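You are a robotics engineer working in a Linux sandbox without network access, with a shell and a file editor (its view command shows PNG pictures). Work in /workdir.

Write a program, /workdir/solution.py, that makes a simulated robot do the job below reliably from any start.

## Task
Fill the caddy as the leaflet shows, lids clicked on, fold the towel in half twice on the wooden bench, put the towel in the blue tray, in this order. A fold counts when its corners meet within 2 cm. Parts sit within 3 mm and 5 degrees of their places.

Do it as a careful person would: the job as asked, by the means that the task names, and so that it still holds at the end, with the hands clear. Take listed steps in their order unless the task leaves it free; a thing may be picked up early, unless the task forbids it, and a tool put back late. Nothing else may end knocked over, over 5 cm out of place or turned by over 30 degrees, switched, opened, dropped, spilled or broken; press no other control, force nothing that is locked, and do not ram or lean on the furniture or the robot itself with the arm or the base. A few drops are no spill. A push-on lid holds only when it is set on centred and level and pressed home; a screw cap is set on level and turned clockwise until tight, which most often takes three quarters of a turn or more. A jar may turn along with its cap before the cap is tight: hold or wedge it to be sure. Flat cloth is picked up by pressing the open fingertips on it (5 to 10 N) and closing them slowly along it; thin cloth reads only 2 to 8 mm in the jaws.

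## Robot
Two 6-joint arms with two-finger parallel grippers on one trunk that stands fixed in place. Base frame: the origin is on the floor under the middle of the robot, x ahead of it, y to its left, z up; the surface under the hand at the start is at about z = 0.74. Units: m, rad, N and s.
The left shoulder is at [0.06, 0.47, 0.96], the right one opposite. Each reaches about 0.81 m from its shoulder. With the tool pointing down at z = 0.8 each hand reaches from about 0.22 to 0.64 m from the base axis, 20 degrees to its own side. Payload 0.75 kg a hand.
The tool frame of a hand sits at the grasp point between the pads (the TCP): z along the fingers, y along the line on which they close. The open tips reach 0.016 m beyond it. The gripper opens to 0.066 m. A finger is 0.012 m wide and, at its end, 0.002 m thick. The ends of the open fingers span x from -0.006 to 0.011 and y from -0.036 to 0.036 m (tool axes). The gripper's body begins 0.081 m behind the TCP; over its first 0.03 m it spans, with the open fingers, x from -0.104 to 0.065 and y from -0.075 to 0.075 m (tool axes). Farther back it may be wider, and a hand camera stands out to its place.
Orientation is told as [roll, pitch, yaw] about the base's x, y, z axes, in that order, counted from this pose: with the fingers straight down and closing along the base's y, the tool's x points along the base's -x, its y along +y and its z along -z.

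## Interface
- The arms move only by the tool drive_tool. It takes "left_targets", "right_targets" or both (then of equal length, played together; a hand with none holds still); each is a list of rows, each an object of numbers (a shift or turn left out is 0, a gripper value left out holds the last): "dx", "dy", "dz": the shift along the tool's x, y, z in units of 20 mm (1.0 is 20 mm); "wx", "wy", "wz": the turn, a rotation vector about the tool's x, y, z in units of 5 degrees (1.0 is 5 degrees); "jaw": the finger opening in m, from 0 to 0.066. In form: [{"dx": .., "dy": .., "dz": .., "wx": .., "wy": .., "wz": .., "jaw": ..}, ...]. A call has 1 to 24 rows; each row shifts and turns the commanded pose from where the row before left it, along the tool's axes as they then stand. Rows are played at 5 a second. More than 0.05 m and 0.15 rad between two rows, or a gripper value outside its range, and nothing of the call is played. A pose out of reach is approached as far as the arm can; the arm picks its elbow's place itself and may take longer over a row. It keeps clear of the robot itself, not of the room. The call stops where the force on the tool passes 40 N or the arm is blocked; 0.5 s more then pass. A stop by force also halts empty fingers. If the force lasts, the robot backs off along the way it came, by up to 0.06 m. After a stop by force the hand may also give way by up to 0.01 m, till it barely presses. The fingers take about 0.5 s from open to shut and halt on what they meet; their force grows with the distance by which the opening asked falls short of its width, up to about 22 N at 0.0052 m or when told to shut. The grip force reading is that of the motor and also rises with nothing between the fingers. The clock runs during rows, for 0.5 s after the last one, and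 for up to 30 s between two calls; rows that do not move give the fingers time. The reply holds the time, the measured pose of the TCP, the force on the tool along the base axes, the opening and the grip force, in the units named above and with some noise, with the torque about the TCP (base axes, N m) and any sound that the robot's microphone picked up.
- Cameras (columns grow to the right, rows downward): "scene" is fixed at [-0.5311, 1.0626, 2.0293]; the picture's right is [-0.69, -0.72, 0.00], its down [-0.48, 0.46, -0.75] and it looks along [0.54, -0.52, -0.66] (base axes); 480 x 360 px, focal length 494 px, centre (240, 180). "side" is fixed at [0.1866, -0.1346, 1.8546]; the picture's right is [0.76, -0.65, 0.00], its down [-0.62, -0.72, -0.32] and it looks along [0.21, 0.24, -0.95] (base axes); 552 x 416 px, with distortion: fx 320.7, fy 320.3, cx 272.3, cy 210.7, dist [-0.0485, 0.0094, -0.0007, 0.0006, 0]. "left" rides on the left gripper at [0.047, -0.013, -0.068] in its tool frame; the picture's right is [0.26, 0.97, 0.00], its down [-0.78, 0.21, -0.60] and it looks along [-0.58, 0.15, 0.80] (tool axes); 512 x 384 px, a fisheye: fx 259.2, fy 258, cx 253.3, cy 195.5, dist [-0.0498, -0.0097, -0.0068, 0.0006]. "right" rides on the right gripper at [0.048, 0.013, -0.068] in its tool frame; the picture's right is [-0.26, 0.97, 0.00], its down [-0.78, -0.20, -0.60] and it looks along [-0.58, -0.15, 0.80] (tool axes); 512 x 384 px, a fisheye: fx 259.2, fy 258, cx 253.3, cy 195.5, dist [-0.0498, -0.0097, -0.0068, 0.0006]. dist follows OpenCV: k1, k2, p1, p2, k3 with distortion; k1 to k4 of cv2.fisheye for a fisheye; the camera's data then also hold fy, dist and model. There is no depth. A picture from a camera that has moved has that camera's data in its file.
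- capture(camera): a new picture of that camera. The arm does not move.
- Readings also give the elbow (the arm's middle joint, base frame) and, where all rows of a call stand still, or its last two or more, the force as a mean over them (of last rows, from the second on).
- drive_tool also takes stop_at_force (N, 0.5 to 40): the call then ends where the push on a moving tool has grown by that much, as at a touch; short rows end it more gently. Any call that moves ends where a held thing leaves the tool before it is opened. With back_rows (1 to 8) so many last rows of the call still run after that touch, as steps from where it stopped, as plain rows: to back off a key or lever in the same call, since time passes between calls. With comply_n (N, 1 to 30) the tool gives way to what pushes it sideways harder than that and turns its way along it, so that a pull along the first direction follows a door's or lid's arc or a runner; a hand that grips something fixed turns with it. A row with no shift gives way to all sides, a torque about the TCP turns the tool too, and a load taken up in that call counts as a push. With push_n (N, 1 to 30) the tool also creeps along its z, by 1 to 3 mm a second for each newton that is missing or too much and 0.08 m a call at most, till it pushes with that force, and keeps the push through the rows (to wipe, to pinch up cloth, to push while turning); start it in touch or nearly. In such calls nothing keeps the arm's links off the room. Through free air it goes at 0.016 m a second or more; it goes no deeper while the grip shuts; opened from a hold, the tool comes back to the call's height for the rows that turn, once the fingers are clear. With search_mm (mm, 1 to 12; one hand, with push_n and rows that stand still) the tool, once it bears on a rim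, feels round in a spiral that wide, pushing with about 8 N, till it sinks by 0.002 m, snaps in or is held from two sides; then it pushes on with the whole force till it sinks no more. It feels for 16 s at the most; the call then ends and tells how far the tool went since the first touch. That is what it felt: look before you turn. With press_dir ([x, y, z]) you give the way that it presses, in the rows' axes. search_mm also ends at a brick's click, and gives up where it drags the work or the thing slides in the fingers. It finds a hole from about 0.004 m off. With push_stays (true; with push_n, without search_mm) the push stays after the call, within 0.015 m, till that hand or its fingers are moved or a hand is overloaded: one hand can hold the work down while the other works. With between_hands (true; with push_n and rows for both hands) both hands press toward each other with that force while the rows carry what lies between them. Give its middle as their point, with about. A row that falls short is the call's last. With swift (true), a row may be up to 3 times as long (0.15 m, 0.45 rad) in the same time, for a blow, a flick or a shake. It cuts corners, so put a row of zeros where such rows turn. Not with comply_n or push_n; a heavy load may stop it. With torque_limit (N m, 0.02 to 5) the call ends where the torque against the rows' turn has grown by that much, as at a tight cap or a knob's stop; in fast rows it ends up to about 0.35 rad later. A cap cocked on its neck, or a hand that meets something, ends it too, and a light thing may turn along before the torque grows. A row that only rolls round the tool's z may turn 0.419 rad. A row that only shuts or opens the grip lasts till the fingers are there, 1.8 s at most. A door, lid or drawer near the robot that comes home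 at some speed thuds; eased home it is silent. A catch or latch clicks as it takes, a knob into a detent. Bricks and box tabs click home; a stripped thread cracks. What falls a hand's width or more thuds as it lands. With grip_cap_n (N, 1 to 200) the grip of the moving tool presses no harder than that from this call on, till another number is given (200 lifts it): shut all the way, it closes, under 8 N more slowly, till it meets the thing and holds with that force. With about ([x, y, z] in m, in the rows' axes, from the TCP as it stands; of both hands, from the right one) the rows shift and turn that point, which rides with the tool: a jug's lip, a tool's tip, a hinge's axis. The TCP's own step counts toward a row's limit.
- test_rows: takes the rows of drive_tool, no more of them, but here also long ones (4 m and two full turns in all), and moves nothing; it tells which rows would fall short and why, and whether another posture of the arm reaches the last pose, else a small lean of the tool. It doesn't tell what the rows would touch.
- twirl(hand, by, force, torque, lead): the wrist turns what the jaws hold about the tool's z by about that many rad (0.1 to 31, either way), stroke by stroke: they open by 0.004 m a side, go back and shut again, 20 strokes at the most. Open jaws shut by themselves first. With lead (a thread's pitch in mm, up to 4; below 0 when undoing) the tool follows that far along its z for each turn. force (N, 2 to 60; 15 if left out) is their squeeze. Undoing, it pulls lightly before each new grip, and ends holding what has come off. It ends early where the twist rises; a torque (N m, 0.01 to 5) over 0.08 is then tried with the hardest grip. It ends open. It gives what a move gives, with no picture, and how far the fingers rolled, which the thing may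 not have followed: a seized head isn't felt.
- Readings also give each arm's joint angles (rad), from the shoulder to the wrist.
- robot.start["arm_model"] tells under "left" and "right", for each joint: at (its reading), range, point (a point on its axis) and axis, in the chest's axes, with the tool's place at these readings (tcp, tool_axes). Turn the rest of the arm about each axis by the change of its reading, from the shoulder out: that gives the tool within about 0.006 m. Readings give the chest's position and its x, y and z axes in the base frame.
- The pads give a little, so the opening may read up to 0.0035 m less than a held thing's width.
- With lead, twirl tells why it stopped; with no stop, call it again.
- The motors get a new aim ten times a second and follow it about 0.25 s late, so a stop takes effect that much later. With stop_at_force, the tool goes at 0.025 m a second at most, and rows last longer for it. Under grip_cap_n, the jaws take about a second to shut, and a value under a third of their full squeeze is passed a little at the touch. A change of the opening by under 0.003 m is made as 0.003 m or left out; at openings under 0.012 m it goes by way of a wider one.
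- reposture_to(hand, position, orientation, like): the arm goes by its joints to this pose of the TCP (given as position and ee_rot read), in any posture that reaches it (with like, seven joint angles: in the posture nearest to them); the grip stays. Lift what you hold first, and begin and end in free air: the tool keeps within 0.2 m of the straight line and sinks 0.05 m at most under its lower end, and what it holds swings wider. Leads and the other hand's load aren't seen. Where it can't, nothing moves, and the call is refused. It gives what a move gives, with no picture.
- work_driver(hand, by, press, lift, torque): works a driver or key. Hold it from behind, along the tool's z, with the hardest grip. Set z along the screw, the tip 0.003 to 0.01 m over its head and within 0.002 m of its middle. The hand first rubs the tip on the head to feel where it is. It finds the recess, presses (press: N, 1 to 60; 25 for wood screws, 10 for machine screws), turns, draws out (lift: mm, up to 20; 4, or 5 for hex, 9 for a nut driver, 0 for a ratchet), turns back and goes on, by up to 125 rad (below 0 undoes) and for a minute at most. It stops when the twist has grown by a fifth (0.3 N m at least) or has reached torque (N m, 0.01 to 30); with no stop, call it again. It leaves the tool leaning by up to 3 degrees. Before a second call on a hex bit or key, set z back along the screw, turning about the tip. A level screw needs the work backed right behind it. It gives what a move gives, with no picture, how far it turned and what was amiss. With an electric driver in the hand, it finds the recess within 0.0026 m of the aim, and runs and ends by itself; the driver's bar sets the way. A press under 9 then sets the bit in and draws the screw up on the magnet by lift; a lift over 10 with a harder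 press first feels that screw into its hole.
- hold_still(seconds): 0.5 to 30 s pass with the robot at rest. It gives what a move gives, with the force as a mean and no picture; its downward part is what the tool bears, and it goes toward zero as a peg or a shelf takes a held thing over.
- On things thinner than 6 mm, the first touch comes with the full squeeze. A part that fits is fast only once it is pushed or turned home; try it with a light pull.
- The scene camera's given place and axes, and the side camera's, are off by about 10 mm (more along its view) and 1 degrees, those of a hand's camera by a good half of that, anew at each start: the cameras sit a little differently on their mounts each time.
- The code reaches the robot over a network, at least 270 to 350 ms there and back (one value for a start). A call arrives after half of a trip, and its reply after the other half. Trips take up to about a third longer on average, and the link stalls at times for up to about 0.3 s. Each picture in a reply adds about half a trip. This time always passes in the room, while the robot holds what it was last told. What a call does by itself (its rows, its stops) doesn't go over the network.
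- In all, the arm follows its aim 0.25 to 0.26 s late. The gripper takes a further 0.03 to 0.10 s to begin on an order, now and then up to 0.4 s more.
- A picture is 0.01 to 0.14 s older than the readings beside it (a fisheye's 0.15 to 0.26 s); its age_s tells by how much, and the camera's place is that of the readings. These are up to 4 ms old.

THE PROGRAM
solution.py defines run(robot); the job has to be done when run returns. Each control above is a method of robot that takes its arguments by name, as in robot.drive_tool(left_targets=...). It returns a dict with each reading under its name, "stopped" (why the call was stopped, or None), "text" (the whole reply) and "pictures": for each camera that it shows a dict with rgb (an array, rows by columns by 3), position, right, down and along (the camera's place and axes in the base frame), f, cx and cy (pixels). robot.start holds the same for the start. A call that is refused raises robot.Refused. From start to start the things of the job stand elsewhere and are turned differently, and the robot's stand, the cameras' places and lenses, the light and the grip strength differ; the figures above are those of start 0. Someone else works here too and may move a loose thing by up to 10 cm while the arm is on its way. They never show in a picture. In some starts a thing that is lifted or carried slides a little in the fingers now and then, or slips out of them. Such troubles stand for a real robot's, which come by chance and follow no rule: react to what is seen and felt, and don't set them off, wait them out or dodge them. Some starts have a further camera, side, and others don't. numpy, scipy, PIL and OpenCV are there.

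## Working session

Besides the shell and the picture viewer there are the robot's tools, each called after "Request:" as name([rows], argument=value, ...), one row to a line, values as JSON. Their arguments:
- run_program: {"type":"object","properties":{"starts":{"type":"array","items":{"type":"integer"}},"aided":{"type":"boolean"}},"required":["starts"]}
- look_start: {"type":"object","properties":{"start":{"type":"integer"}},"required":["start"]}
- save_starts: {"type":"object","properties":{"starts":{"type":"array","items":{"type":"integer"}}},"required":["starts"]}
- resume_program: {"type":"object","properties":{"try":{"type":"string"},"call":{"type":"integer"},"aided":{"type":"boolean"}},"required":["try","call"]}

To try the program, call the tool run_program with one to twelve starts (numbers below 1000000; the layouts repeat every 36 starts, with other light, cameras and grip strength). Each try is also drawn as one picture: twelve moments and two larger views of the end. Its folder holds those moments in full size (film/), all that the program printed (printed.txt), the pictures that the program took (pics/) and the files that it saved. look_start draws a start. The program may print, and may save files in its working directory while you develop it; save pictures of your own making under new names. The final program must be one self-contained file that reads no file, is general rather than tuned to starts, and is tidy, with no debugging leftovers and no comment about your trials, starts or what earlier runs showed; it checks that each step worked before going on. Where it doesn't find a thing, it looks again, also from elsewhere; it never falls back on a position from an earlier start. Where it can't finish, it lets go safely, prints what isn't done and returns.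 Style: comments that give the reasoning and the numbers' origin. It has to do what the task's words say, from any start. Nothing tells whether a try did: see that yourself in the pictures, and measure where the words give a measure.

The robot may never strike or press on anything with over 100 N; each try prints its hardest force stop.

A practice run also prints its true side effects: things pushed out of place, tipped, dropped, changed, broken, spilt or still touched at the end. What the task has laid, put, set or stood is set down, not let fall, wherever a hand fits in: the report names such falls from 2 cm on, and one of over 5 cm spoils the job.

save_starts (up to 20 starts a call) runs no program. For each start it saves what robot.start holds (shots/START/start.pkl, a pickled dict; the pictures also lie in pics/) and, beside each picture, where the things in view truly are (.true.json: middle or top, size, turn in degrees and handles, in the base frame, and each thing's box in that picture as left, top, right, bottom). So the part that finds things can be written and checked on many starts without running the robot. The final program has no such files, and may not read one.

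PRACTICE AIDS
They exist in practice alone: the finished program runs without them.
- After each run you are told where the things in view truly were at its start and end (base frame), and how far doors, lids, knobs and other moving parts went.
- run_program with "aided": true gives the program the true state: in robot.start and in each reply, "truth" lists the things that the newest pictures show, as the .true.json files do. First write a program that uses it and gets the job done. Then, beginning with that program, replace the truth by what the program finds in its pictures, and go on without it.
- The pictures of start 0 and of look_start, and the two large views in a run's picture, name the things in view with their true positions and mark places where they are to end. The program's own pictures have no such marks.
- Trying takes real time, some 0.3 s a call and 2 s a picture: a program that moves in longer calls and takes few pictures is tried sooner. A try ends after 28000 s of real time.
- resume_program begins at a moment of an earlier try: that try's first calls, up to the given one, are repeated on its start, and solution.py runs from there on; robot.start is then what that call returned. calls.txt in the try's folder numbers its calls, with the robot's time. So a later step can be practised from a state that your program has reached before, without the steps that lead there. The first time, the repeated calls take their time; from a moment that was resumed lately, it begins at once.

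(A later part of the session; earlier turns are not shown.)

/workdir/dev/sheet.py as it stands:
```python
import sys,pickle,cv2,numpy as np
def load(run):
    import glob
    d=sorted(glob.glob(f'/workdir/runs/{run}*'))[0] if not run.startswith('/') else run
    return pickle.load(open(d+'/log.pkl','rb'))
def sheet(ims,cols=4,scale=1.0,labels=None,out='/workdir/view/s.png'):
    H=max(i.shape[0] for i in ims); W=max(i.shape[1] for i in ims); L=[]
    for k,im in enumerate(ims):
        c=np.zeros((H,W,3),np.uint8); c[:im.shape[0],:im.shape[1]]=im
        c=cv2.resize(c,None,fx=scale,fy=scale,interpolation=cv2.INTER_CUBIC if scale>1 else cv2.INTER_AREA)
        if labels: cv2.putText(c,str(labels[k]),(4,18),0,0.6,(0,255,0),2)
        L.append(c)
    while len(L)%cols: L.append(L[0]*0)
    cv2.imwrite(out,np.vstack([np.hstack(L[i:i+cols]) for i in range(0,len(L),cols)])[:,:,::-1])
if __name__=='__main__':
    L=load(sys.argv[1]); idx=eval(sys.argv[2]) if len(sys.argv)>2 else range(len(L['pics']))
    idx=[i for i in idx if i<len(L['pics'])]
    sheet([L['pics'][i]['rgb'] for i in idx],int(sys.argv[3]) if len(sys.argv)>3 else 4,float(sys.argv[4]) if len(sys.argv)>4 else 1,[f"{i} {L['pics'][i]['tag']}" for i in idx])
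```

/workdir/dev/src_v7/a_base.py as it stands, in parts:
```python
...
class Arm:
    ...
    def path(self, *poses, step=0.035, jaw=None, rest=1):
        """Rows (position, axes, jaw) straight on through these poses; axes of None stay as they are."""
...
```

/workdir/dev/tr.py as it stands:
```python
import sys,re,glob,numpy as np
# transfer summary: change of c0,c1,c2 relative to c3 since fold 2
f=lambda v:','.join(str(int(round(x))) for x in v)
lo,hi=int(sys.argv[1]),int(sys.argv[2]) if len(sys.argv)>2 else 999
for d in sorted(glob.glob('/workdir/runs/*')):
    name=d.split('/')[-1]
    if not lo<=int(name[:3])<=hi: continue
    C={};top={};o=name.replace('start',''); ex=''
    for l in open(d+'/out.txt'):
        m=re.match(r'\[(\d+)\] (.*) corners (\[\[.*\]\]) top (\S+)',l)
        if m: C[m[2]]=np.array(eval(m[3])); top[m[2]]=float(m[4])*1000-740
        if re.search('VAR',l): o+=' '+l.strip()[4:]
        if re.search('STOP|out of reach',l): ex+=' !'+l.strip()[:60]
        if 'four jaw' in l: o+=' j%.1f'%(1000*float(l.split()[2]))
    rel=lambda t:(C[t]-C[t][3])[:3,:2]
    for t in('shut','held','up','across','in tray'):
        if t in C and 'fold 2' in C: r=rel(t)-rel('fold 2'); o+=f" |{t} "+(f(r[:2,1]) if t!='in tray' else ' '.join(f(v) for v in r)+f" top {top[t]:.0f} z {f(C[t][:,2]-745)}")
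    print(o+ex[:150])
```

Request:
run_program(starts=[2003,2004,2005,2006,2007,2008,2009,2010,2011,2012,2013,2014], aided=true)

```text
start 2003: the program ran to its end; ended at 171 s after 69 calls; force stops 0; side effects: none; picture: runs/081_start2003/film.png
truly, at the start (base frame, m): topping caddy middle [0.337, 0.391, 0.755], turned -115.0 degrees; syrup bottle middle [0.501, 0.315, 0.799], turned 178.0 degrees; oil bottle middle [0.544, 0.429, 0.799], turned 169.0 degrees; sugar shaker middle [0.476, 0.516, 0.772], turned -165.0 degrees; cocoa shaker middle [0.68, 0.481, 0.772], turned 81.0 degrees; bottle lid middle [0.615, 0.453, 0.757], turned 131.0 degrees; bottle lid middle [0.361, 0.568, 0.757], turned 73.0 degrees; shaker lid middle [0.422, 0.59, 0.747], turned -1.0 degrees; shaker lid middle [0.645, 0.374, 0.747], turned -52.0 degrees; towel middle [0.477, 0.062, 0.741], its own corners [[0.305, -0.166, 0.741], [0.622, -0.179, 0.741], [0.642, 0.281, 0.741], [0.327, 0.295, 0.743]], 100% lying open; wooden bench top [0.56, 0.05, 0.74], turned -90.0 degrees; blue tray top [0.415, -0.315, 0.745], turned -90.0 degrees; blue tray middle [0.415, -0.315, 0.755], turned -90.0 degrees; topping set leaflet middle [0.76, 0.036, 0.873], turned -79.0 degrees
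truly, at the end (base frame, m): topping caddy middle [0.337, 0.391, 0.755], turned -115.0 degrees; syrup bottle middle [0.501, 0.315, 0.799], turned 178.0 degrees; oil bottle middle [0.544, 0.429, 0.799], turned 169.0 degrees; sugar shaker middle [0.476, 0.516, 0.772], turned -165.0 degrees; cocoa shaker middle [0.68, 0.481, 0.772], turned 81.0 degrees; bottle lid middle [0.615, 0.453, 0.757], turned 131.0 degrees; bottle lid middle [0.361, 0.568, 0.757], turned 73.0 degrees; shaker lid middle [0.422, 0.59, 0.747], turned -1.0 degrees; shaker lid middle [0.645, 0.374, 0.747], turned -52.0 degrees; towel middle [0.393, -0.331, 0.753], its own corners [[0.459, -0.225, 0.758], [0.462, -0.229, 0.757], [0.465, -0.233, 0.748], [0.468, -0.235, 0.746]], 23% lying open; wooden bench top [0.56, 0.05, 0.74], turned -90.0 degrees; blue tray top [0.415, -0.315, 0.745], turned -90.0 degrees; blue tray middle [0.415, -0.315, 0.755], turned -90.0 degrees

start 2004: the program ran to its end; ended at 148 s after 68 calls; force stops 0; side effects: none; picture: runs/081_start2004/film.png
truly, at the start (base frame, m): topping caddy middle [0.322, 0.382, 0.755], turned -76.0 degrees; syrup bottle middle [0.412, 0.57, 0.799], turned -17.0 degrees; oil bottle middle [0.551, 0.331, 0.799], turned -62.0 degrees; sugar shaker middle [0.69, 0.475, 0.772], turned -8.0 degrees; cocoa shaker middle [0.598, 0.421, 0.772], turned 142.0 degrees; bottle lid middle [0.703, 0.409, 0.757], turned 116.0 degrees; bottle lid middle [0.53, 0.427, 0.757], turned 87.0 degrees; shaker lid middle [0.622, 0.587, 0.747], turned 4.0 degrees; shaker lid middle [0.678, 0.307, 0.747], turned 139.0 degrees; towel middle [0.452, 0.054, 0.741], its own corners [[0.286, -0.179, 0.741], [0.604, -0.183, 0.741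], [0.611, 0.279, 0.741], [0.294, 0.282, 0.743]], 100% lying open; wooden bench top [0.56, 0.05, 0.74], turned -90.0 degrees; blue tray top [0.415, -0.315, 0.745], turned -90.0 degrees; blue tray middle [0.415, -0.315, 0.755], turned -90.0 degrees
truly, at the end (base frame, m): topping caddy middle [0.322, 0.382, 0.755], turned -76.0 degrees; syrup bottle middle [0.412, 0.57, 0.799], turned -17.0 degrees; oil bottle middle [0.551, 0.331, 0.799], turned -62.0 degrees; sugar shaker middle [0.69, 0.475, 0.772], turned -8.0 degrees; cocoa shaker middle [0.598, 0.421, 0.772], turned 142.0 degrees; bottle lid middle [0.703, 0.409, 0.757], turned 116.0 degrees; bottle lid middle [0.53, 0.427, 0.757], turned 87.0 degrees; shaker lid middle [0.622, 0.587, 0.747], turned 4.0 degrees; shaker lid middle [0.678, 0.307, 0.747], turned 139.0 degrees; towel middle [0.359, -0.326, 0.752], its own corners [[0.401, -0.217, 0.762], [0.389, -0.213, 0.773], [0.398, -0.212, 0.773], [0.401, -0.212, 0.767]], 24% lying open; wooden bench top [0.56, 0.05, 0.74], turned -90.0 degrees; blue tray top [0.415, -0.315, 0.745], turned -90.0 degrees; blue tray middle [0.415, -0.315, 0.755], turned -90.0 degrees

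start 2005: the program ran to its end; ended at 157 s after 69 calls; force stops 0; side effects: none; picture: runs/081_start2005/film.png
truly, at the start (base frame, m): topping caddy middle [0.358, 0.368, 0.755], turned -86.0 degrees; syrup bottle middle [0.743, 0.449, 0.799], turned -123.0 degrees; oil bottle middle [0.589, 0.397, 0.799], turned -176.0 degrees; sugar shaker middle [0.635, 0.474, 0.772], turned 48.0 degrees; cocoa shaker middle [0.34, 0.549, 0.772], turned 158.0 degrees; bottle lid middle [0.564, 0.576, 0.757], turned -1.0 degrees; bottle lid middle [0.473, 0.363, 0.757], turned -87.0 degrees; shaker lid middle [0.493, 0.545, 0.747], turned -47.0 degrees; shaker lid middle [0.667, 0.552, 0.747], turned 90.0 degrees; towel middle [0.474, 0.071, 0.741], its own corners [[0.303, -0.157, 0.741], [0.619, -0.17, 0.741], [0.64, 0.291, 0.741], [0.325, 0.298, 0.754]], 100% lying open; wooden bench top [0.56, 0.05, 0.74], turned -90.0 degrees; blue tray top [0.415, -0.315, 0.745], turned -90.0 degrees
truly, at the end (base frame, m): topping caddy middle [0.358, 0.368, 0.755], turned -86.0 degrees; syrup bottle middle [0.743, 0.449, 0.799], turned -123.0 degrees; oil bottle middle [0.589, 0.397, 0.799], turned -176.0 degrees; sugar shaker middle [0.635, 0.474, 0.772], turned 48.0 degrees; cocoa shaker middle [0.34, 0.549, 0.772], turned 158.0 degrees; bottle lid middle [0.564, 0.576, 0.757], turned -1.0 degrees; bottle lid middle [0.473, 0.363, 0.757], turned -87.0 degrees; shaker lid middle [0.493, 0.545, 0.747], turned -47.0 degrees; shaker lid middle [0.667, 0.552, 0.747], turned 90.0 degrees; towel middle [0.39, -0.335, 0.753], its own corners [[0.465, -0.23, 0.751], [0.466, -0.23, 0.749], [0.463, -0.234, 0.747], [0.462, -0.241, 0.746]], 22% lying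 open; wooden bench top [0.56, 0.05, 0.74], turned -90.0 degrees; blue tray top [0.415, -0.315, 0.745], turned -90.0 degrees; blue tray middle [0.415, -0.315, 0.755], turned -90.0 degrees

start 2006: the program ran to its end; ended at 148 s after 68 calls; force stops 0; side effects: none; picture: runs/081_start2006/film.png
truly, at the start (base frame, m): topping caddy middle [0.359, 0.385, 0.755], turned -91.0 degrees; syrup bottle middle [0.44, 0.527, 0.799], turned -64.0 degrees; oil bottle middle [0.483, 0.385, 0.799], turned 30.0 degrees; sugar shaker middle [0.732, 0.54, 0.772], turned -57.0 degrees; cocoa shaker middle [0.722, 0.313, 0.772], turned -133.0 degrees; bottle lid middle [0.444, 0.627, 0.757], turned 66.0 degrees; bottle lid middle [0.506, 0.321, 0.757], turned -22.0 degrees; shaker lid middle [0.359, 0.54, 0.747], turned -98.0 degrees; shaker lid middle [0.603, 0.44, 0.747], turned -49.0 degrees; towel middle [0.452, 0.054, 0.741], its own corners [[0.286, -0.179, 0.741], [0.604, -0.183, 0.741], [0.611, 0.279, 0.741], [0.294, 0.282, 0.743]], 100% lying open; wooden bench top [0.56, 0.05, 0.74], turned -90.0 degrees; blue tray top [0.415, -0.315, 0.745], turned -90.0 degrees; blue tray middle [0.415, -0.315, 0.755], turned -90.0 degrees
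truly, at the end (base frame, m): topping caddy middle [0.359, 0.385, 0.755], turned -91.0 degrees; syrup bottle middle [0.44, 0.527, 0.799], turned -64.0 degrees; oil bottle middle [0.483, 0.385, 0.799], turned 30.0 degrees; sugar shaker middle [0.732, 0.54, 0.772], turned -57.0 degrees; cocoa shaker middle [0.722, 0.313, 0.772], turned -133.0 degrees; bottle lid middle [0.444, 0.627, 0.757], turned 66.0 degrees; bottle lid middle [0.506, 0.321, 0.757], turned -22.0 degrees; shaker lid middle [0.359, 0.54, 0.747], turned -98.0 degrees; shaker lid middle [0.603, 0.44, 0.747], turned -49.0 degrees; towel middle [0.391, -0.335, 0.753], its own corners [[0.47, -0.234, 0.751], [0.467, -0.232, 0.75], [0.467, -0.237, 0.748], [0.466, -0.243, 0.746]], 22% lying open; wooden bench top [0.56, 0.05, 0.74], turned -90.0 degrees; blue tray top [0.415, -0.315, 0.745], turned -90.0 degrees; blue tray middle [0.415, -0.315, 0.755], turned -90.0 degrees

start 2007: the program ran to its end; ended at 159 s after 69 calls; force stops 0; side effects: none; picture: runs/081_start2007/film.png
truly, at the start (base frame, m): topping caddy middle [0.274, 0.355, 0.755], turned -92.0 degrees; syrup bottle middle [0.675, 0.338, 0.799], turned -69.0 degrees; oil bottle middle [0.294, 0.467, 0.799], turned -145.0 degrees; sugar shaker middle [0.663, 0.257, 0.772], turned -96.0 degrees; cocoa shaker middle [0.612, 0.525, 0.772], turned 117.0 degrees; bottle lid middle [0.546, 0.45, 0.757], turned 2.0 degrees; bottle lid middle [0.732, 0.297, 0.757], turned -1.0 degrees; shaker lid middle [0.398, 0.368, 0.747], turned -124.0 degrees; shaker lid middle [0.56, 0.326, 0.747], turned -148.0 degrees; towel middle [0.455, 0.017, 0.741], its own corners [[0.285, -0.212, 0.741], [0.601, -0.222, 0.741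], [0.617, 0.238, 0.747], [0.302, 0.248, 0.743]], 100% lying open; wooden bench top [0.51, 0.0, 0.74], turned -90.0 degrees; blue tray top [0.365, -0.365, 0.745], turned -90.0 degrees; topping set leaflet middle [0.709, -0.003, 0.873], turned -90.0 degrees; blue tray middle [0.365, -0.365, 0.755], turned -90.0 degrees
truly, at the end (base frame, m): topping caddy middle [0.274, 0.355, 0.755], turned -92.0 degrees; syrup bottle middle [0.675, 0.338, 0.799], turned -69.0 degrees; oil bottle middle [0.294, 0.467, 0.799], turned -145.0 degrees; sugar shaker middle [0.663, 0.257, 0.772], turned -96.0 degrees; cocoa shaker middle [0.612, 0.525, 0.772], turned 117.0 degrees; bottle lid middle [0.546, 0.45, 0.757], turned 2.0 degrees; bottle lid middle [0.732, 0.297, 0.757], turned -1.0 degrees; shaker lid middle [0.398, 0.368, 0.747], turned -124.0 degrees; shaker lid middle [0.56, 0.326, 0.747], turned -148.0 degrees; towel middle [0.353, -0.387, 0.754], its own corners [[0.412, -0.279, 0.751], [0.411, -0.277, 0.749], [0.412, -0.27, 0.747], [0.415, -0.278, 0.746]], 23% lying open; wooden bench top [0.51, 0.0, 0.74], turned -90.0 degrees; blue tray top [0.365, -0.365, 0.745], turned -90.0 degrees; blue tray middle [0.365, -0.365, 0.755], turned -90.0 degrees

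start 2008: the program ran to its end; ended at 147 s after 68 calls; force stops 0; side effects: none; picture: runs/081_start2008/film.png
truly, at the start (base frame, m): topping caddy middle [0.358, 0.353, 0.755], turned -87.0 degrees; syrup bottle middle [0.467, 0.575, 0.799], turned 156.0 degrees; oil bottle middle [0.572, 0.386, 0.799], turned -76.0 degrees; sugar shaker middle [0.606, 0.456, 0.772], turned -174.0 degrees; cocoa shaker middle [0.64, 0.339, 0.772], turned -35.0 degrees; bottle lid middle [0.622, 0.272, 0.757], turned -58.0 degrees; bottle lid middle [0.477, 0.36, 0.757], turned -65.0 degrees; shaker lid middle [0.778, 0.401, 0.747], turned 96.0 degrees; shaker lid middle [0.518, 0.478, 0.747], turned 2.0 degrees; towel middle [0.463, 0.008, 0.741], its own corners [[0.314, -0.236, 0.741], [0.631, -0.217, 0.741], [0.606, 0.243, 0.741], [0.289, 0.224, 0.743]], 100% lying open; wooden bench top [0.61, 0.0, 0.74], turned -90.0 degrees; blue tray top [0.465, -0.365, 0.745], turned -90.0 degrees; blue tray middle [0.465, -0.365, 0.755], turned -90.0 degrees
truly, at the end (base frame, m): topping caddy middle [0.358, 0.353, 0.755], turned -87.0 degrees; syrup bottle middle [0.467, 0.575, 0.799], turned 156.0 degrees; oil bottle middle [0.572, 0.386, 0.799], turned -76.0 degrees; sugar shaker middle [0.606, 0.456, 0.772], turned -174.0 degrees; cocoa shaker middle [0.64, 0.339, 0.772], turned -35.0 degrees; bottle lid middle [0.622, 0.272, 0.757], turned -58.0 degrees; bottle lid middle [0.477, 0.36, 0.757], turned -65.0 degrees; shaker lid middle [0.778, 0.401, 0.747], turned 96.0 degrees; shaker lid middle [0.518, 0.478, 0.747], turned 2.0 degrees; towel middle [0.419, -0.387, 0.753], its own corners [[0.469, -0.275, 0.751], [0.471, -0.277, 0.75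], [0.473, -0.269, 0.748], [0.471, -0.27, 0.746]], 23% lying open; wooden bench top [0.61, 0.0, 0.74], turned -90.0 degrees; blue tray top [0.465, -0.365, 0.745], turned -90.0 degrees; blue tray middle [0.465, -0.365, 0.755], turned -90.0 degrees

start 2009: the program ran to its end; ended at 148 s after 69 calls; force stops 0; side effects: none; picture: runs/081_start2009/film.png
truly, at the start (base frame, m): topping caddy middle [0.384, 0.378, 0.755], turned -91.0 degrees; syrup bottle middle [0.748, 0.291, 0.799], turned -55.0 degrees; oil bottle middle [0.543, 0.476, 0.799], turned 102.0 degrees; sugar shaker middle [0.536, 0.375, 0.772], turned 158.0 degrees; cocoa shaker middle [0.495, 0.287, 0.772], turned -67.0 degrees; bottle lid middle [0.601, 0.413, 0.757], turned 83.0 degrees; bottle lid middle [0.63, 0.324, 0.757], turned -117.0 degrees; shaker lid middle [0.429, 0.537, 0.747], turned 168.0 degrees; shaker lid middle [0.702, 0.366, 0.747], turned -146.0 degrees; towel middle [0.531, -0.008, 0.741], its own corners [[0.368, -0.243, 0.741], [0.685, -0.243, 0.741], [0.688, 0.218, 0.741], [0.371, 0.219, 0.743]], 100% lying open; wooden bench top [0.61, 0.0, 0.74], turned -90.0 degrees; blue tray top [0.465, -0.365, 0.745], turned -90.0 degrees; blue tray middle [0.465, -0.365, 0.755], turned -90.0 degrees
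truly, at the end (base frame, m): topping caddy middle [0.384, 0.378, 0.755], turned -91.0 degrees; syrup bottle middle [0.748, 0.291, 0.799], turned -55.0 degrees; oil bottle middle [0.543, 0.476, 0.799], turned 102.0 degrees; sugar shaker middle [0.536, 0.375, 0.772], turned 158.0 degrees; cocoa shaker middle [0.495, 0.287, 0.772], turned -67.0 degrees; bottle lid middle [0.601, 0.413, 0.757], turned 83.0 degrees; bottle lid middle [0.63, 0.324, 0.757], turned -117.0 degrees; shaker lid middle [0.429, 0.537, 0.747], turned 168.0 degrees; shaker lid middle [0.702, 0.366, 0.747], turned -146.0 degrees; towel middle [0.439, -0.388, 0.753], its own corners [[0.513, -0.286, 0.751], [0.516, -0.291, 0.751], [0.508, -0.286, 0.747], [0.512, -0.297, 0.746]], 21% lying open; wooden bench top [0.61, 0.0, 0.74], turned -90.0 degrees; blue tray top [0.465, -0.365, 0.745], turned -90.0 degrees; blue tray middle [0.465, -0.365, 0.755], turned -90.0 degrees

start 2010: the program ran to its end; ended at 149 s after 68 calls; force stops 0; side effects: none; picture: runs/081_start2010/film.png
truly, at the start (base frame, m): topping caddy middle [0.368, 0.389, 0.755], turned -124.0 degrees; syrup bottle middle [0.573, 0.321, 0.799], turned 126.0 degrees; oil bottle middle [0.389, 0.575, 0.799], turned 29.0 degrees; sugar shaker middle [0.624, 0.617, 0.772], turned 21.0 degrees; cocoa shaker middle [0.744, 0.36, 0.772], turned -74.0 degrees; bottle lid middle [0.617, 0.438, 0.757], turned -2.0 degrees; bottle lid middle [0.524, 0.43, 0.757], turned 34.0 degrees; shaker lid middle [0.682, 0.288, 0.747], turned -2.0 degrees; shaker lid middle [0.705, 0.45, 0.747], turned -22.0 degrees; towel middle [0.432, 0.06, 0.741], its own corners [[0.271, -0.176, 0.741], [0.588, -0.174, 0.741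], [0.587, 0.287, 0.741], [0.27, 0.285, 0.743]], 100% lying open; wooden bench top [0.56, 0.05, 0.74], turned -90.0 degrees; blue tray top [0.415, -0.315, 0.745], turned -90.0 degrees; blue tray middle [0.415, -0.315, 0.755], turned -90.0 degrees; topping set leaflet middle [0.776, -0.01, 0.873], turned -94.0 degrees
truly, at the end (base frame, m): topping caddy middle [0.368, 0.389, 0.755], turned -124.0 degrees; syrup bottle middle [0.573, 0.321, 0.799], turned 126.0 degrees; oil bottle middle [0.389, 0.575, 0.799], turned 29.0 degrees; sugar shaker middle [0.624, 0.617, 0.772], turned 21.0 degrees; cocoa shaker middle [0.744, 0.36, 0.772], turned -74.0 degrees; bottle lid middle [0.617, 0.438, 0.757], turned -2.0 degrees; bottle lid middle [0.524, 0.43, 0.757], turned 34.0 degrees; shaker lid middle [0.682, 0.288, 0.747], turned -2.0 degrees; shaker lid middle [0.705, 0.45, 0.747], turned -22.0 degrees; towel middle [0.391, -0.339, 0.753], its own corners [[0.46, -0.236, 0.752], [0.46, -0.236, 0.75], [0.465, -0.241, 0.748], [0.467, -0.247, 0.746]], 22% lying open; wooden bench top [0.56, 0.05, 0.74], turned -90.0 degrees; blue tray top [0.415, -0.315, 0.745], turned -90.0 degrees; blue tray middle [0.415, -0.315, 0.755], turned -90.0 degrees

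start 2011: the program ran to its end; ended at 149 s after 68 calls; force stops 0; side effects: none; picture: runs/081_start2011/film.png
truly, at the start (base frame, m): topping caddy middle [0.263, 0.376, 0.755], turned -95.0 degrees; syrup bottle middle [0.584, 0.522, 0.799], turned 75.0 degrees; oil bottle middle [0.377, 0.464, 0.799], turned 179.0 degrees; sugar shaker middle [0.473, 0.466, 0.772], turned 30.0 degrees; cocoa shaker middle [0.563, 0.317, 0.772], turned -162.0 degrees; bottle lid middle [0.586, 0.448, 0.757], turned -111.0 degrees; bottle lid middle [0.298, 0.492, 0.757], turned -167.0 degrees; shaker lid middle [0.439, 0.352, 0.747], turned 37.0 degrees; shaker lid middle [0.449, 0.566, 0.747], turned -106.0 degrees; towel middle [0.389, 0.047, 0.741], its own corners [[0.224, -0.187, 0.741], [0.542, -0.189, 0.741], [0.547, 0.272, 0.741], [0.23, 0.275, 0.743]], 100% lying open; wooden bench top [0.51, 0.05, 0.74], turned -90.0 degrees; blue tray top [0.365, -0.315, 0.745], turned -90.0 degrees; blue tray middle [0.365, -0.315, 0.755], turned -90.0 degrees
truly, at the end (base frame, m): topping caddy middle [0.263, 0.376, 0.755], turned -95.0 degrees; syrup bottle middle [0.584, 0.522, 0.799], turned 75.0 degrees; oil bottle middle [0.377, 0.464, 0.799], turned 179.0 degrees; sugar shaker middle [0.473, 0.466, 0.772], turned 30.0 degrees; cocoa shaker middle [0.563, 0.317, 0.772], turned -162.0 degrees; bottle lid middle [0.586, 0.448, 0.757], turned -111.0 degrees; bottle lid middle [0.298, 0.492, 0.757], turned -167.0 degrees; shaker lid middle [0.439, 0.352, 0.747], turned 37.0 degrees; shaker lid middle [0.449, 0.566, 0.747], turned -106.0 degrees; towel middle [0.346, -0.339, 0.755], its own corners [[0.42, -0.245, 0.752], [0.405, -0.225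, 0.749], [0.41, -0.225, 0.748], [0.408, -0.229, 0.746]], 23% lying open; wooden bench top [0.51, 0.05, 0.74], turned -90.0 degrees; blue tray top [0.365, -0.315, 0.745], turned -90.0 degrees; blue tray middle [0.365, -0.315, 0.755], turned -90.0 degrees; topping set leaflet middle [0.723, 0.117, 0.873], turned -90.0 degrees

start 2012: the program ran to its end; ended at 157 s after 68 calls; force stops 0; side effects: none; picture: runs/081_start2012/film.png
truly, at the start (base frame, m): topping caddy middle [0.311, 0.373, 0.755], turned -95.0 degrees; syrup bottle middle [0.447, 0.565, 0.799], turned -163.0 degrees; oil bottle middle [0.513, 0.332, 0.799], turned 123.0 degrees; sugar shaker middle [0.476, 0.464, 0.772], turned -64.0 degrees; cocoa shaker middle [0.673, 0.308, 0.772], turned -139.0 degrees; bottle lid middle [0.584, 0.611, 0.757], turned 112.0 degrees; bottle lid middle [0.36, 0.524, 0.757], turned -80.0 degrees; shaker lid middle [0.594, 0.398, 0.747], turned -36.0 degrees; shaker lid middle [0.42, 0.377, 0.747], turned 96.0 degrees; towel middle [0.452, 0.054, 0.741], its own corners [[0.286, -0.179, 0.741], [0.604, -0.183, 0.741], [0.611, 0.279, 0.741], [0.294, 0.282, 0.743]], 100% lying open; wooden bench top [0.56, 0.05, 0.74], turned -90.0 degrees; blue tray top [0.415, -0.315, 0.745], turned -90.0 degrees; blue tray middle [0.415, -0.315, 0.755], turned -90.0 degrees
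truly, at the end (base frame, m): topping caddy middle [0.311, 0.373, 0.755], turned -95.0 degrees; syrup bottle middle [0.447, 0.565, 0.799], turned -163.0 degrees; oil bottle middle [0.513, 0.332, 0.799], turned 123.0 degrees; sugar shaker middle [0.476, 0.464, 0.772], turned -64.0 degrees; cocoa shaker middle [0.673, 0.308, 0.772], turned -139.0 degrees; bottle lid middle [0.584, 0.611, 0.757], turned 112.0 degrees; bottle lid middle [0.36, 0.524, 0.757], turned -80.0 degrees; shaker lid middle [0.594, 0.398, 0.747], turned -36.0 degrees; shaker lid middle [0.42, 0.377, 0.747], turned 96.0 degrees; towel middle [0.396, -0.336, 0.752], its own corners [[0.47, -0.235, 0.753], [0.472, -0.239, 0.752], [0.473, -0.239, 0.749], [0.476, -0.247, 0.746]], 22% lying open; wooden bench top [0.56, 0.05, 0.74], turned -90.0 degrees; blue tray top [0.415, -0.315, 0.745], turned -90.0 degrees; blue tray middle [0.415, -0.315, 0.755], turned -90.0 degrees

start 2013: the program ran to its end; ended at 152 s after 68 calls; force stops 0; side effects: none; picture: runs/081_start2013/film.png
truly, at the start (base frame, m): topping caddy middle [0.328, 0.375, 0.755], turned -96.0 degrees; syrup bottle middle [0.746, 0.447, 0.799], turned 85.0 degrees; oil bottle middle [0.448, 0.44, 0.799], turned -83.0 degrees; sugar shaker middle [0.362, 0.579, 0.772], turned -167.0 degrees; cocoa shaker middle [0.586, 0.346, 0.772], turned 28.0 degrees; bottle lid middle [0.609, 0.414, 0.757], turned -77.0 degrees; bottle lid middle [0.524, 0.576, 0.757], turned 178.0 degrees; shaker lid middle [0.46, 0.333, 0.747], turned -105.0 degrees; shaker lid middle [0.595, 0.483, 0.747], turned -65.0 degrees; towel middle [0.411, 0.057, 0.741], its own corners [[0.239, -0.172, 0.741], [0.556, -0.184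, 0.741], [0.576, 0.277, 0.741], [0.259, 0.289, 0.743]], 100% lying open; wooden bench top [0.56, 0.05, 0.74], turned -90.0 degrees; blue tray top [0.415, -0.315, 0.745], turned -90.0 degrees; blue tray middle [0.415, -0.315, 0.755], turned -90.0 degrees; topping set leaflet middle [0.769, 0.012, 0.873], turned -95.0 degrees
truly, at the end (base frame, m): topping caddy middle [0.328, 0.375, 0.755], turned -96.0 degrees; syrup bottle middle [0.746, 0.447, 0.799], turned 85.0 degrees; oil bottle middle [0.448, 0.44, 0.799], turned -83.0 degrees; sugar shaker middle [0.362, 0.579, 0.772], turned -167.0 degrees; cocoa shaker middle [0.586, 0.346, 0.772], turned 28.0 degrees; bottle lid middle [0.609, 0.414, 0.757], turned -77.0 degrees; bottle lid middle [0.524, 0.576, 0.757], turned 178.0 degrees; shaker lid middle [0.46, 0.333, 0.747], turned -105.0 degrees; shaker lid middle [0.595, 0.483, 0.747], turned -65.0 degrees; towel middle [0.376, -0.34, 0.753], its own corners [[0.433, -0.235, 0.751], [0.435, -0.235, 0.75], [0.436, -0.227, 0.747], [0.437, -0.231, 0.746]], 22% lying open; wooden bench top [0.56, 0.05, 0.74], turned -90.0 degrees; blue tray top [0.415, -0.315, 0.745], turned -90.0 degrees; blue tray middle [0.415, -0.315, 0.755], turned -90.0 degrees

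start 2014: the program ran to its end; ended at 150 s after 68 calls; force stops 0; side effects: none; picture: runs/081_start2014/film.png
truly, at the start (base frame, m): topping caddy middle [0.395, 0.346, 0.755], turned 76.0 degrees; syrup bottle middle [0.476, 0.505, 0.799], turned -70.0 degrees; oil bottle middle [0.538, 0.354, 0.799], turned -31.0 degrees; sugar shaker middle [0.375, 0.506, 0.772], turned -129.0 degrees; cocoa shaker middle [0.64, 0.266, 0.772], turned -133.0 degrees; bottle lid middle [0.552, 0.496, 0.757], turned -105.0 degrees; bottle lid middle [0.656, 0.453, 0.757], turned 50.0 degrees; shaker lid middle [0.558, 0.268, 0.747], turned -76.0 degrees; shaker lid middle [0.731, 0.332, 0.747], turned -95.0 degrees; towel middle [0.502, 0.004, 0.741], its own corners [[0.336, -0.229, 0.741], [0.654, -0.233, 0.741], [0.661, 0.229, 0.741], [0.344, 0.232, 0.743]], 100% lying open; wooden bench top [0.61, 0.0, 0.74], turned -90.0 degrees; blue tray top [0.465, -0.365, 0.745], turned -90.0 degrees; blue tray middle [0.465, -0.365, 0.755], turned -90.0 degrees
truly, at the end (base frame, m): topping caddy middle [0.395, 0.346, 0.755], turned 76.0 degrees; syrup bottle middle [0.476, 0.505, 0.799], turned -70.0 degrees; oil bottle middle [0.538, 0.354, 0.799], turned -31.0 degrees; sugar shaker middle [0.375, 0.506, 0.772], turned -129.0 degrees; cocoa shaker middle [0.64, 0.266, 0.772], turned -133.0 degrees; bottle lid middle [0.552, 0.496, 0.757], turned -105.0 degrees; bottle lid middle [0.656, 0.453, 0.757], turned 50.0 degrees; shaker lid middle [0.558, 0.268, 0.747], turned -76.0 degrees; shaker lid middle [0.731, 0.332, 0.747], turned -95.0 degrees; towel middle [0.424, -0.387, 0.754], its own corners [[0.482, -0.28, 0.752], [0.476, -0.274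, 0.752], [0.482, -0.27, 0.747], [0.484, -0.274, 0.746]], 23% lying open; wooden bench top [0.61, 0.0, 0.74], turned -90.0 degrees; blue tray top [0.465, -0.365, 0.745], turned -90.0 degrees; blue tray middle [0.465, -0.365, 0.755], turned -90.0 degrees
```

```bash
cd /workdir; python dev/pk.py 081; python dev/tr.py 81; grep -h -E "^(end|scoop|pinned)" runs/081*/out.txt | paste - - - | cut -c1-100
```

```text
2003 f1 18,8 -1,1 st 471,86 0,0 -1,0 -1,0 -1,0 len  |p4 53,-65 |p5 26,-26 |fold 2 -6,7 -3,3 -2,1 S=14 top 51 |in tray -9,10 -6,6 -3,2 S=18 top 56 j2.3
2004 f1 10,6 0,6 st 474,88 -1,0 -1,0 -1,0 -1,0 len  |p4 45,-29 |p5 14,-2 |fold 2 1,6 -4,11 0,6 S=12 top 29 |in tray 0,-5 -12,-1 -3,0 S=17 top 52 j1.3
2005 f1 17,7 1,7 st 472,88 0,-1 -1,0 0,0 0,0 len  |p4 60,-74 |p5 35,-30 |fold 2 4,9 5,9 2,7 S=11 top 37 |in tray 3,11 4,11 1,7 S=12 top 49 j4.8
2006 f1 16,6 1,6 st 480,87 -1,-1 -2,0 -2,0 -2,0 len  |p4 58,-66 |p5 30,-20 |fold 2 4,10 2,9 2,7 S=13 top 33 |in tray 4,9 1,11 1,6 S=12 top 52 j5.0
2007 f1 17,8 -1,8 st 454,42 0,0 -1,0 0,0 0,0 len  |p4 56,-60 |p5 29,-26 |fold 2 1,7 1,5 0,9 S=9 top 40 |in tray -3,-1 -4,1 -3,8 S=10 top 67 j4.9
2008 f1 14,6 2,6 st 516,50 -1,-1 -1,-1 -1,-1 -1,-1 len  |p4 50,-45 |p5 24,-16 |fold 2 0,5 2,0 2,6 S=7 top 32 |in tray -2,-5 0,-7 2,1 S=8 top 59 j3.8
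2009 f1 17,9 30,10 st 492,37 -2,0 -3,2 -2,2 -2,2 len  |p4 74,-74 |p5 43,-28 |fold 2 36,6 37,1 30,10 S=37 top 32 |in tray 1,11 4,6 -4,11 S=12 top 48 j3.2
2010 f1 12,5 -1,6 st 476,86 -1,0 -1,0 0,0 0,0 len  |p4 48,-54 |p5 21,-15 |fold 2 -5,10 -6,10 0,6 S=13 top 31 |in tray -7,11 -7,11 -2,6 S=14 top 54 j3.3
2011 f1 9,5 4,6 st 459,90 -1,0 -1,0 -1,0 -1,0 len  |p4 48,-50 |p5 22,-16 |fold 2 3,3 1,5 4,5 S=7 top 27 |in tray 12,-16 -3,4 2,4 S=25 top 62 j2.0
2012 f1 13,7 -1,7 st 466,88 -1,0 -1,0 -1,0 -1,0 len  |p4 60,-58 |p5 32,-21 |fold 2 -4,9 -2,3 -1,7 S=12 top 44 |in tray -6,12 -4,8 -3,8 S=15 top 45 j2.2
2013 f1 13,7 0,7 st 472,94 -1,0 -1,0 -1,0 -1,0 len  |p4 54,-46 |p5 24,-16 |fold 2 -2,7 1,4 0,7 S=8 top 28 |in tray -4,-4 -2,-4 -1,4 S=9 top 66 j3.0
2014 f1 11,6 -1,6 st 503,40 -1,0 -2,0 -1,0 -1,0 len  |p4 61,-53 |p5 32,-17 |fold 2 -2,4 -5,7 0,6 S=10 top 32 |in tray -2,-6 -8,0 -2,4 S=11 top 66 j3.3
081_2003 j2.3 |shut 0,0 |held 0,0 |across 2,3 |in tray -3,3 -3,3 -1,1 top 56 z 13,12,3,1
081_2004 j1.3 |shut -2,-1 |held -3,-1 |across -10,-11 |in tray -1,-11 -8,-12 -3,-6 top 52 z 17,28,28,22
081_2005 j4.8 |shut 1,1 |held 0,1 |across 2,2 |in tray -1,2 -1,2 -1,0 top 49 z 6,4,2,1
081_2006 j5.0 |shut 0,0 |held -1,0 |across 0,2 |in tray 0,-1 -1,2 -1,-1 top 52 z 6,5,3,1
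081_2007 j4.9 |shut -6,-3 |held -6,-3 |across -9,-5 |in tray -4,-8 -5,-4 -3,-1 top 67 z 6,4,2,1
081_2008 j3.8 |shut -3,0 |held -3,0 |across -11,-8 |in tray -2,-10 -2,-7 0,-5 top 59 z 6,5,3,1
081_2009 j3.2 |shut 1,1 |held 1,0 |across 5,5 |in tray -35,5 -33,5 -34,1 top 48 z 6,6,2,1
081_2010 j3.3 |shut 0,0 |held 0,0 |across 1,1 |in tray -2,1 -1,1 -2,0 top 54 z 7,5,3,1
081_2011 j2.0 |shut -4,0 |held -5,0 |across -19,-1 |in tray 9,-19 -4,-1 -2,-1 top 62 z 7,4,3,1
081_2012 j2.2 |shut 1,0 |held 1,0 |across 2,4 |in tray -2,3 -2,5 -2,1 top 45 z 8,7,4,1
081_2013 j3.0 |shut -3,-2 |held -4,-2 |across -11,-8 |in tray -2,-11 -3,-8 -1,-3 top 66 z 6,5,2,1
081_2014 j3.3 |shut -2,-1 |held -2,-1 |across -10,-8 |in tray 0,-10 -3,-7 -2,-2 top 66 z 7,7,2,1
pinned True	scoop room 0.060 30 -0.004499999999999983	end -0.11918000000000012
pinned False	scoop room 0.061 30 -0.004499999999999983	end -0.1211800000000001
pinned True	scoop room 0.064 30 -0.002499999999999981	end -0.12018000000000006
pinned False	scoop room 0.060 30 -0.00149999999999998	end -0.12018000000000009
pinned True	scoop room 0.067 30 0.0005000000000000217	end -0.12618000000000007
pinned False	scoop room 0.069 30 -0.002499999999999981	end -0.1251800000000001
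pinned True	scoop room 0.070 30 0.0015000000000000226	end -0.12818000000000013
pinned False	scoop room 0.064 30 -0.0004999999999999792	end -0.11918000000000009
pinned False	scoop room 0.065 30 -0.0004999999999999792	end -0.1241800000000001
pinned False	scoop room 0.062 30 0.005500000000000026	end -0.1291800000000001
pinned False	scoop room 0.066 30 0.0015000000000000226	end -0.1281800000000001
pinned False	scoop room 0.055 30 -0.002499999999999981	end -0.12218000000000007
```

```bash
cd /workdir && cat dev/sol_tr.py; cat dev/rp.py | head -30; python - <<'E'
import pickle,numpy as np
for run,a,b in(('081_start2009',20,30),('081_start2011',53,68)):
  L=pickle.load(open(f'runs/{run}/log.pkl','rb')); print(L['marks'])
  for i,e in enumerate(L['log'][a:b],a+1):
    t=[t for t in e['reply'].get('truth') or [] if t['name']=='towel']
    print(i,e['name'],e['reply'].get('t'),t and (np.array(t[0]['own_corners'])*1000).round().astype(int).tolist(),t and t[0]['top_z'], e['reply'].get('right_position'),e['reply'].get('right_opening'))
E
python - <<'E'
import sys,glob,cv2; sys.path[:0]=['/workdir/dev']
from sheet import sheet,load
ims=[];lab=[]
for s in (2011,2010,2004):
    L=load(f'081_start{s}')
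    for p in L['pics']:
        if p['tag'] in('hover',) and p['cam']=='right': ims.append(p['rgb']); lab.append(f"{s} hover")
    ims.append(L['pics'][-1]['rgb']); lab.append(f'{s} end')
sheet(ims,3,1,lab) if 0 else sheet(ims[::2]+ims[1::2],3,1.1,lab[::2]+lab[1::2])
E
```

```text
exec(open('/workdir/dev/x.py').read()); exec(open('/workdir/dev/res.py').read())
def scoop_loop(rig, packet, point, tray, width):
    c=CFG; right=rig.right; ahead,across=packet.ways
    w,gap,depth=c['w']/1000,c['gap']/1000,c['d']/1000; point=point+ahead*c.get('fwd',0)/1000
    room = (point - tray.middle) @ tray.ways[1] - TRAY[1] / 2 - gap - 0.008
    top = np.clip((room - 0.014) / 0.001, 0, c['tilt']) * DEG
    def ax(t): return right.leaned(point + across * depth + UP * TIP, tool_axes(packet.bearing, t, packet.bearing + 90 * DEG), ahead)
    def pose(_, height, jaw):
        if 'h' in c:
            axes=ax(min(top,math.asin(min(1,c['h']/1000/max(jaw,1e-4)))))
            lower=point+across*(depth-jaw*(axes[:,1]@across))+UP*height
        else:
            axes=ax(top); lower = point + across * (depth - (gap + depth) * jaw / w) + UP * height
        return tips_at(lower + axes[:, 1] * jaw / 2, axes)
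    rig.move(right, pose(right, 0.06, w), pose(right, 0.035, w), step=0.02, jaw=w, rest=2)
    rig.robot.tag='hover'
    end = cloth_end(rig.look(right), point + UP * 0.008, -across, 0.0, 0.025)
    print('scoop room %.3f %.0f'%(room,top/DEG),end)
    if end is None: raise Trouble('unseen')
    point = point - across * end
    if not pinch(rig, [right], pose, w, c.get('push',2.0)): raise Trouble('missed')
    log_towel(rig,'held')
    return point + across * depth, top
def run(robot):
    global CFG
    sp,rig,packet,tray,CFG=thaw(robot)
    try: put_in_tray(rig,packet,tray)
    except Trouble as e: print('STOP',e); log_towel(rig,'in tray')
    finally: sp.save()
# replay helpers: build arms and views from a saved log
import sys; sys.path[:0]=['/workdir/src','/workdir/dev']
from sheet import *
import numpy as np, glob
np.set_printoptions(precision=4, suppress=True, linewidth=200)
G={}
for f in sorted(glob.glob('/workdir/src/[a-z]_*.py')): exec(compile(open(f).read(),f,'exec'),G)
globals().update({k:v for k,v in G.items() if not k.startswith('__')})
class FakeRobot:
    def __init__(s,start): s.start=start
    def test_rows(s,**k): return dict(text='')
def arms_of(L): return {h:Arm(FakeRobot(L['start']),h) for h in SIDE}
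def view_of(arms,p):
    a=arms[p['cam']]; a.read(p['reading']); v=View(a,p); v.truth=p.get('truth'); v.tag=p.get('tag'); return v
def th(T,name): return [t for t in T if t['name']==name]
def rect(v,x0=0.1,x1=0.9,y0=-0.7,y1=0.75,res=0.002,z=0.74,img=None,cam=None):
    X,Y=np.meshgrid(np.arange(x1,x0,-res),np.arange(y1,y0,-res),indexing='ij')
    uv=(cam or v.camera).project(np.dstack([X,Y,X*0+z])); return sample(v.rgb if img is None else img,uv,cv2.BORDER_CONSTANT)
{'start': 9, 'fold 1': 27, 'drawn': 33, 'p4': 41, 'p5': 43, 'p6': 45, 'p7': 46, 'fold 2': 54, 'touch': 60, 'shut': 61, 'held': 62, 'across': 64, 'in tray': 69}
21 drive_tool 39.0 [[386, -244, 741], [666, -241, 741], [668, 219, 741], [388, 218, 743]] 0.757 [0.5255, -0.2057, 0.7572] 0.0021
22 drive_tool 40.9 [[388, -244, 741], [666, -240, 741], [667, 221, 741], [387, 218, 743]] 0.773 [0.5252, -0.2043, 0.7735] 0.0021
23 drive_tool 46.1 [[363, -238, 741], [578, -244, 741], [579, 217, 741], [323, 178, 743]] 0.776 [0.4372, -0.2083, 0.7779] 0.0021
24 drive_tool 49.0 [[418, -247, 763], [426, -240, 757], [453, 218, 760], [437, 214, 755]] 0.916 [0.4362, -0.207, 0.9182] 0.0021
25 drive_tool 53.2 [[575, -235, 769], [594, -223, 764], [595, 230, 771], [579, 220, 765]] 0.924 [0.5765, -0.1953, 0.9242] 0.0021
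26 drive_tool 59.2 [[495, -242, 741], [512, -233, 741], [507, 224, 741], [477, 214, 741]] 0.773 [0.369, -0.1978, 0.775] 0.0021
27 drive_tool 61.1 [[495, -242, 741], [512, -233, 741], [507, 224, 741], [477, 214, 741]] 0.773 [0.3686, -0.198, 0.7749] 0.0021
28 drive_tool 65.1 [[413, -329, 746], [421, -317, 746], [508, 43, 741], [477, 35, 741]] 0.866 [0.3774, -0.3489, 0.8684] 0.0021
29 drive_tool 66.7 [[413, -329, 746], [421, -318, 746], [507, 41, 741], [477, 34, 741]] 0.866 [0.3771, -0.3491, 0.8684] 0.0021
30 drive_tool 68.5 [[414, -329, 746], [421, -318, 746], [507, 41, 741], [477, 33, 741]] 0.866 [0.3769, -0.3493, 0.8683] 0.0021
{'start': 9, 'fold 1': 26, 'drawn': 32, 'p4': 40, 'p5': 42, 'p6': 44, 'p7': 45, 'fold 2': 53, 'touch': 59, 'shut': 60, 'held': 61, 'across': 63, 'in tray': 68}
54 drive_tool 119.2 [[459, 90, 745], [457, 92, 744], [460, 92, 743], [456, 87, 741]] 0.767 [0.3487, -0.138, 0.7972] 0.0359
55 capture None [[459, 90, 745], [457, 92, 744], [460, 92, 743], [456, 87, 741]] 0.767 None None
56 drive_tool 121.0 [[459, 90, 745], [457, 92, 744], [460, 92, 743], [456, 87, 741]] 0.767 [0.3509, -0.1281, 0.782] 0.0359
57 drive_tool 122.2 [[459, 90, 745], [457, 92, 744], [460, 92, 743], [456, 87, 741]] 0.767 [0.3509, -0.1269, 0.7777] 0.0359
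58 drive_tool 124.3 [[459, 90, 745], [457, 92, 744], [460, 92, 743], [456, 87, 741]] 0.767 [0.353, -0.1261, 0.7634] 0.0359
59 drive_tool 125.4 [[459, 90, 745], [457, 92, 744], [460, 92, 743], [456, 87, 741]] 0.767 [0.353, -0.1265, 0.7632] 0.0359
60 drive_tool 128.9 [[460, 85, 747], [457, 91, 744], [460, 91, 743], [456, 86, 741]] 0.768 [0.3576, -0.1154, 0.7583] 0.0027
61 drive_tool 130.8 [[460, 83, 747], [457, 90, 744], [461, 90, 743], [456, 85, 741]] 0.772 [0.3538, -0.1159, 0.7723] 0.002
62 drive_tool 136.6 [[422, -154, 744], [411, -135, 744], [414, -135, 743], [411, -141, 741]] 0.834 [0.3611, -0.3462, 0.8443] 0.002
63 drive_tool 139.6 [[419, -244, 752], [405, -224, 749], [409, -225, 748], [408, -228, 746]] 0.8 [0.3602, -0.45, 0.8085] 0.002
64 drive_tool 142.7 [[420, -245, 752], [406, -225, 749], [410, -226, 748], [408, -229, 746]] 0.796 [0.3513, -0.3931, 0.7844] 0.002
65 drive_tool 144.3 [[420, -245, 752], [406, -225, 749], [410, -225, 748], [408, -229, 746]] 0.797 [0.3508, -0.3931, 0.7834] 0.0199
66 drive_tool 146.4 [[420, -245, 752], [405, -225, 749], [410, -225, 748], [408, -229, 746]] 0.802 [0.3535, -0.3998, 0.8401] 0.0199
67 drive_tool 148.4 [[420, -245, 752], [405, -225, 749], [410, -225, 748], [408, -229, 746]] 0.802 [0.3162, -0.3146, 0.9438] 0.0659
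68 capture None [[420, -245, 752], [405, -225, 749], [410, -225, 748], [408, -229, 746]] 0.802 None None
```

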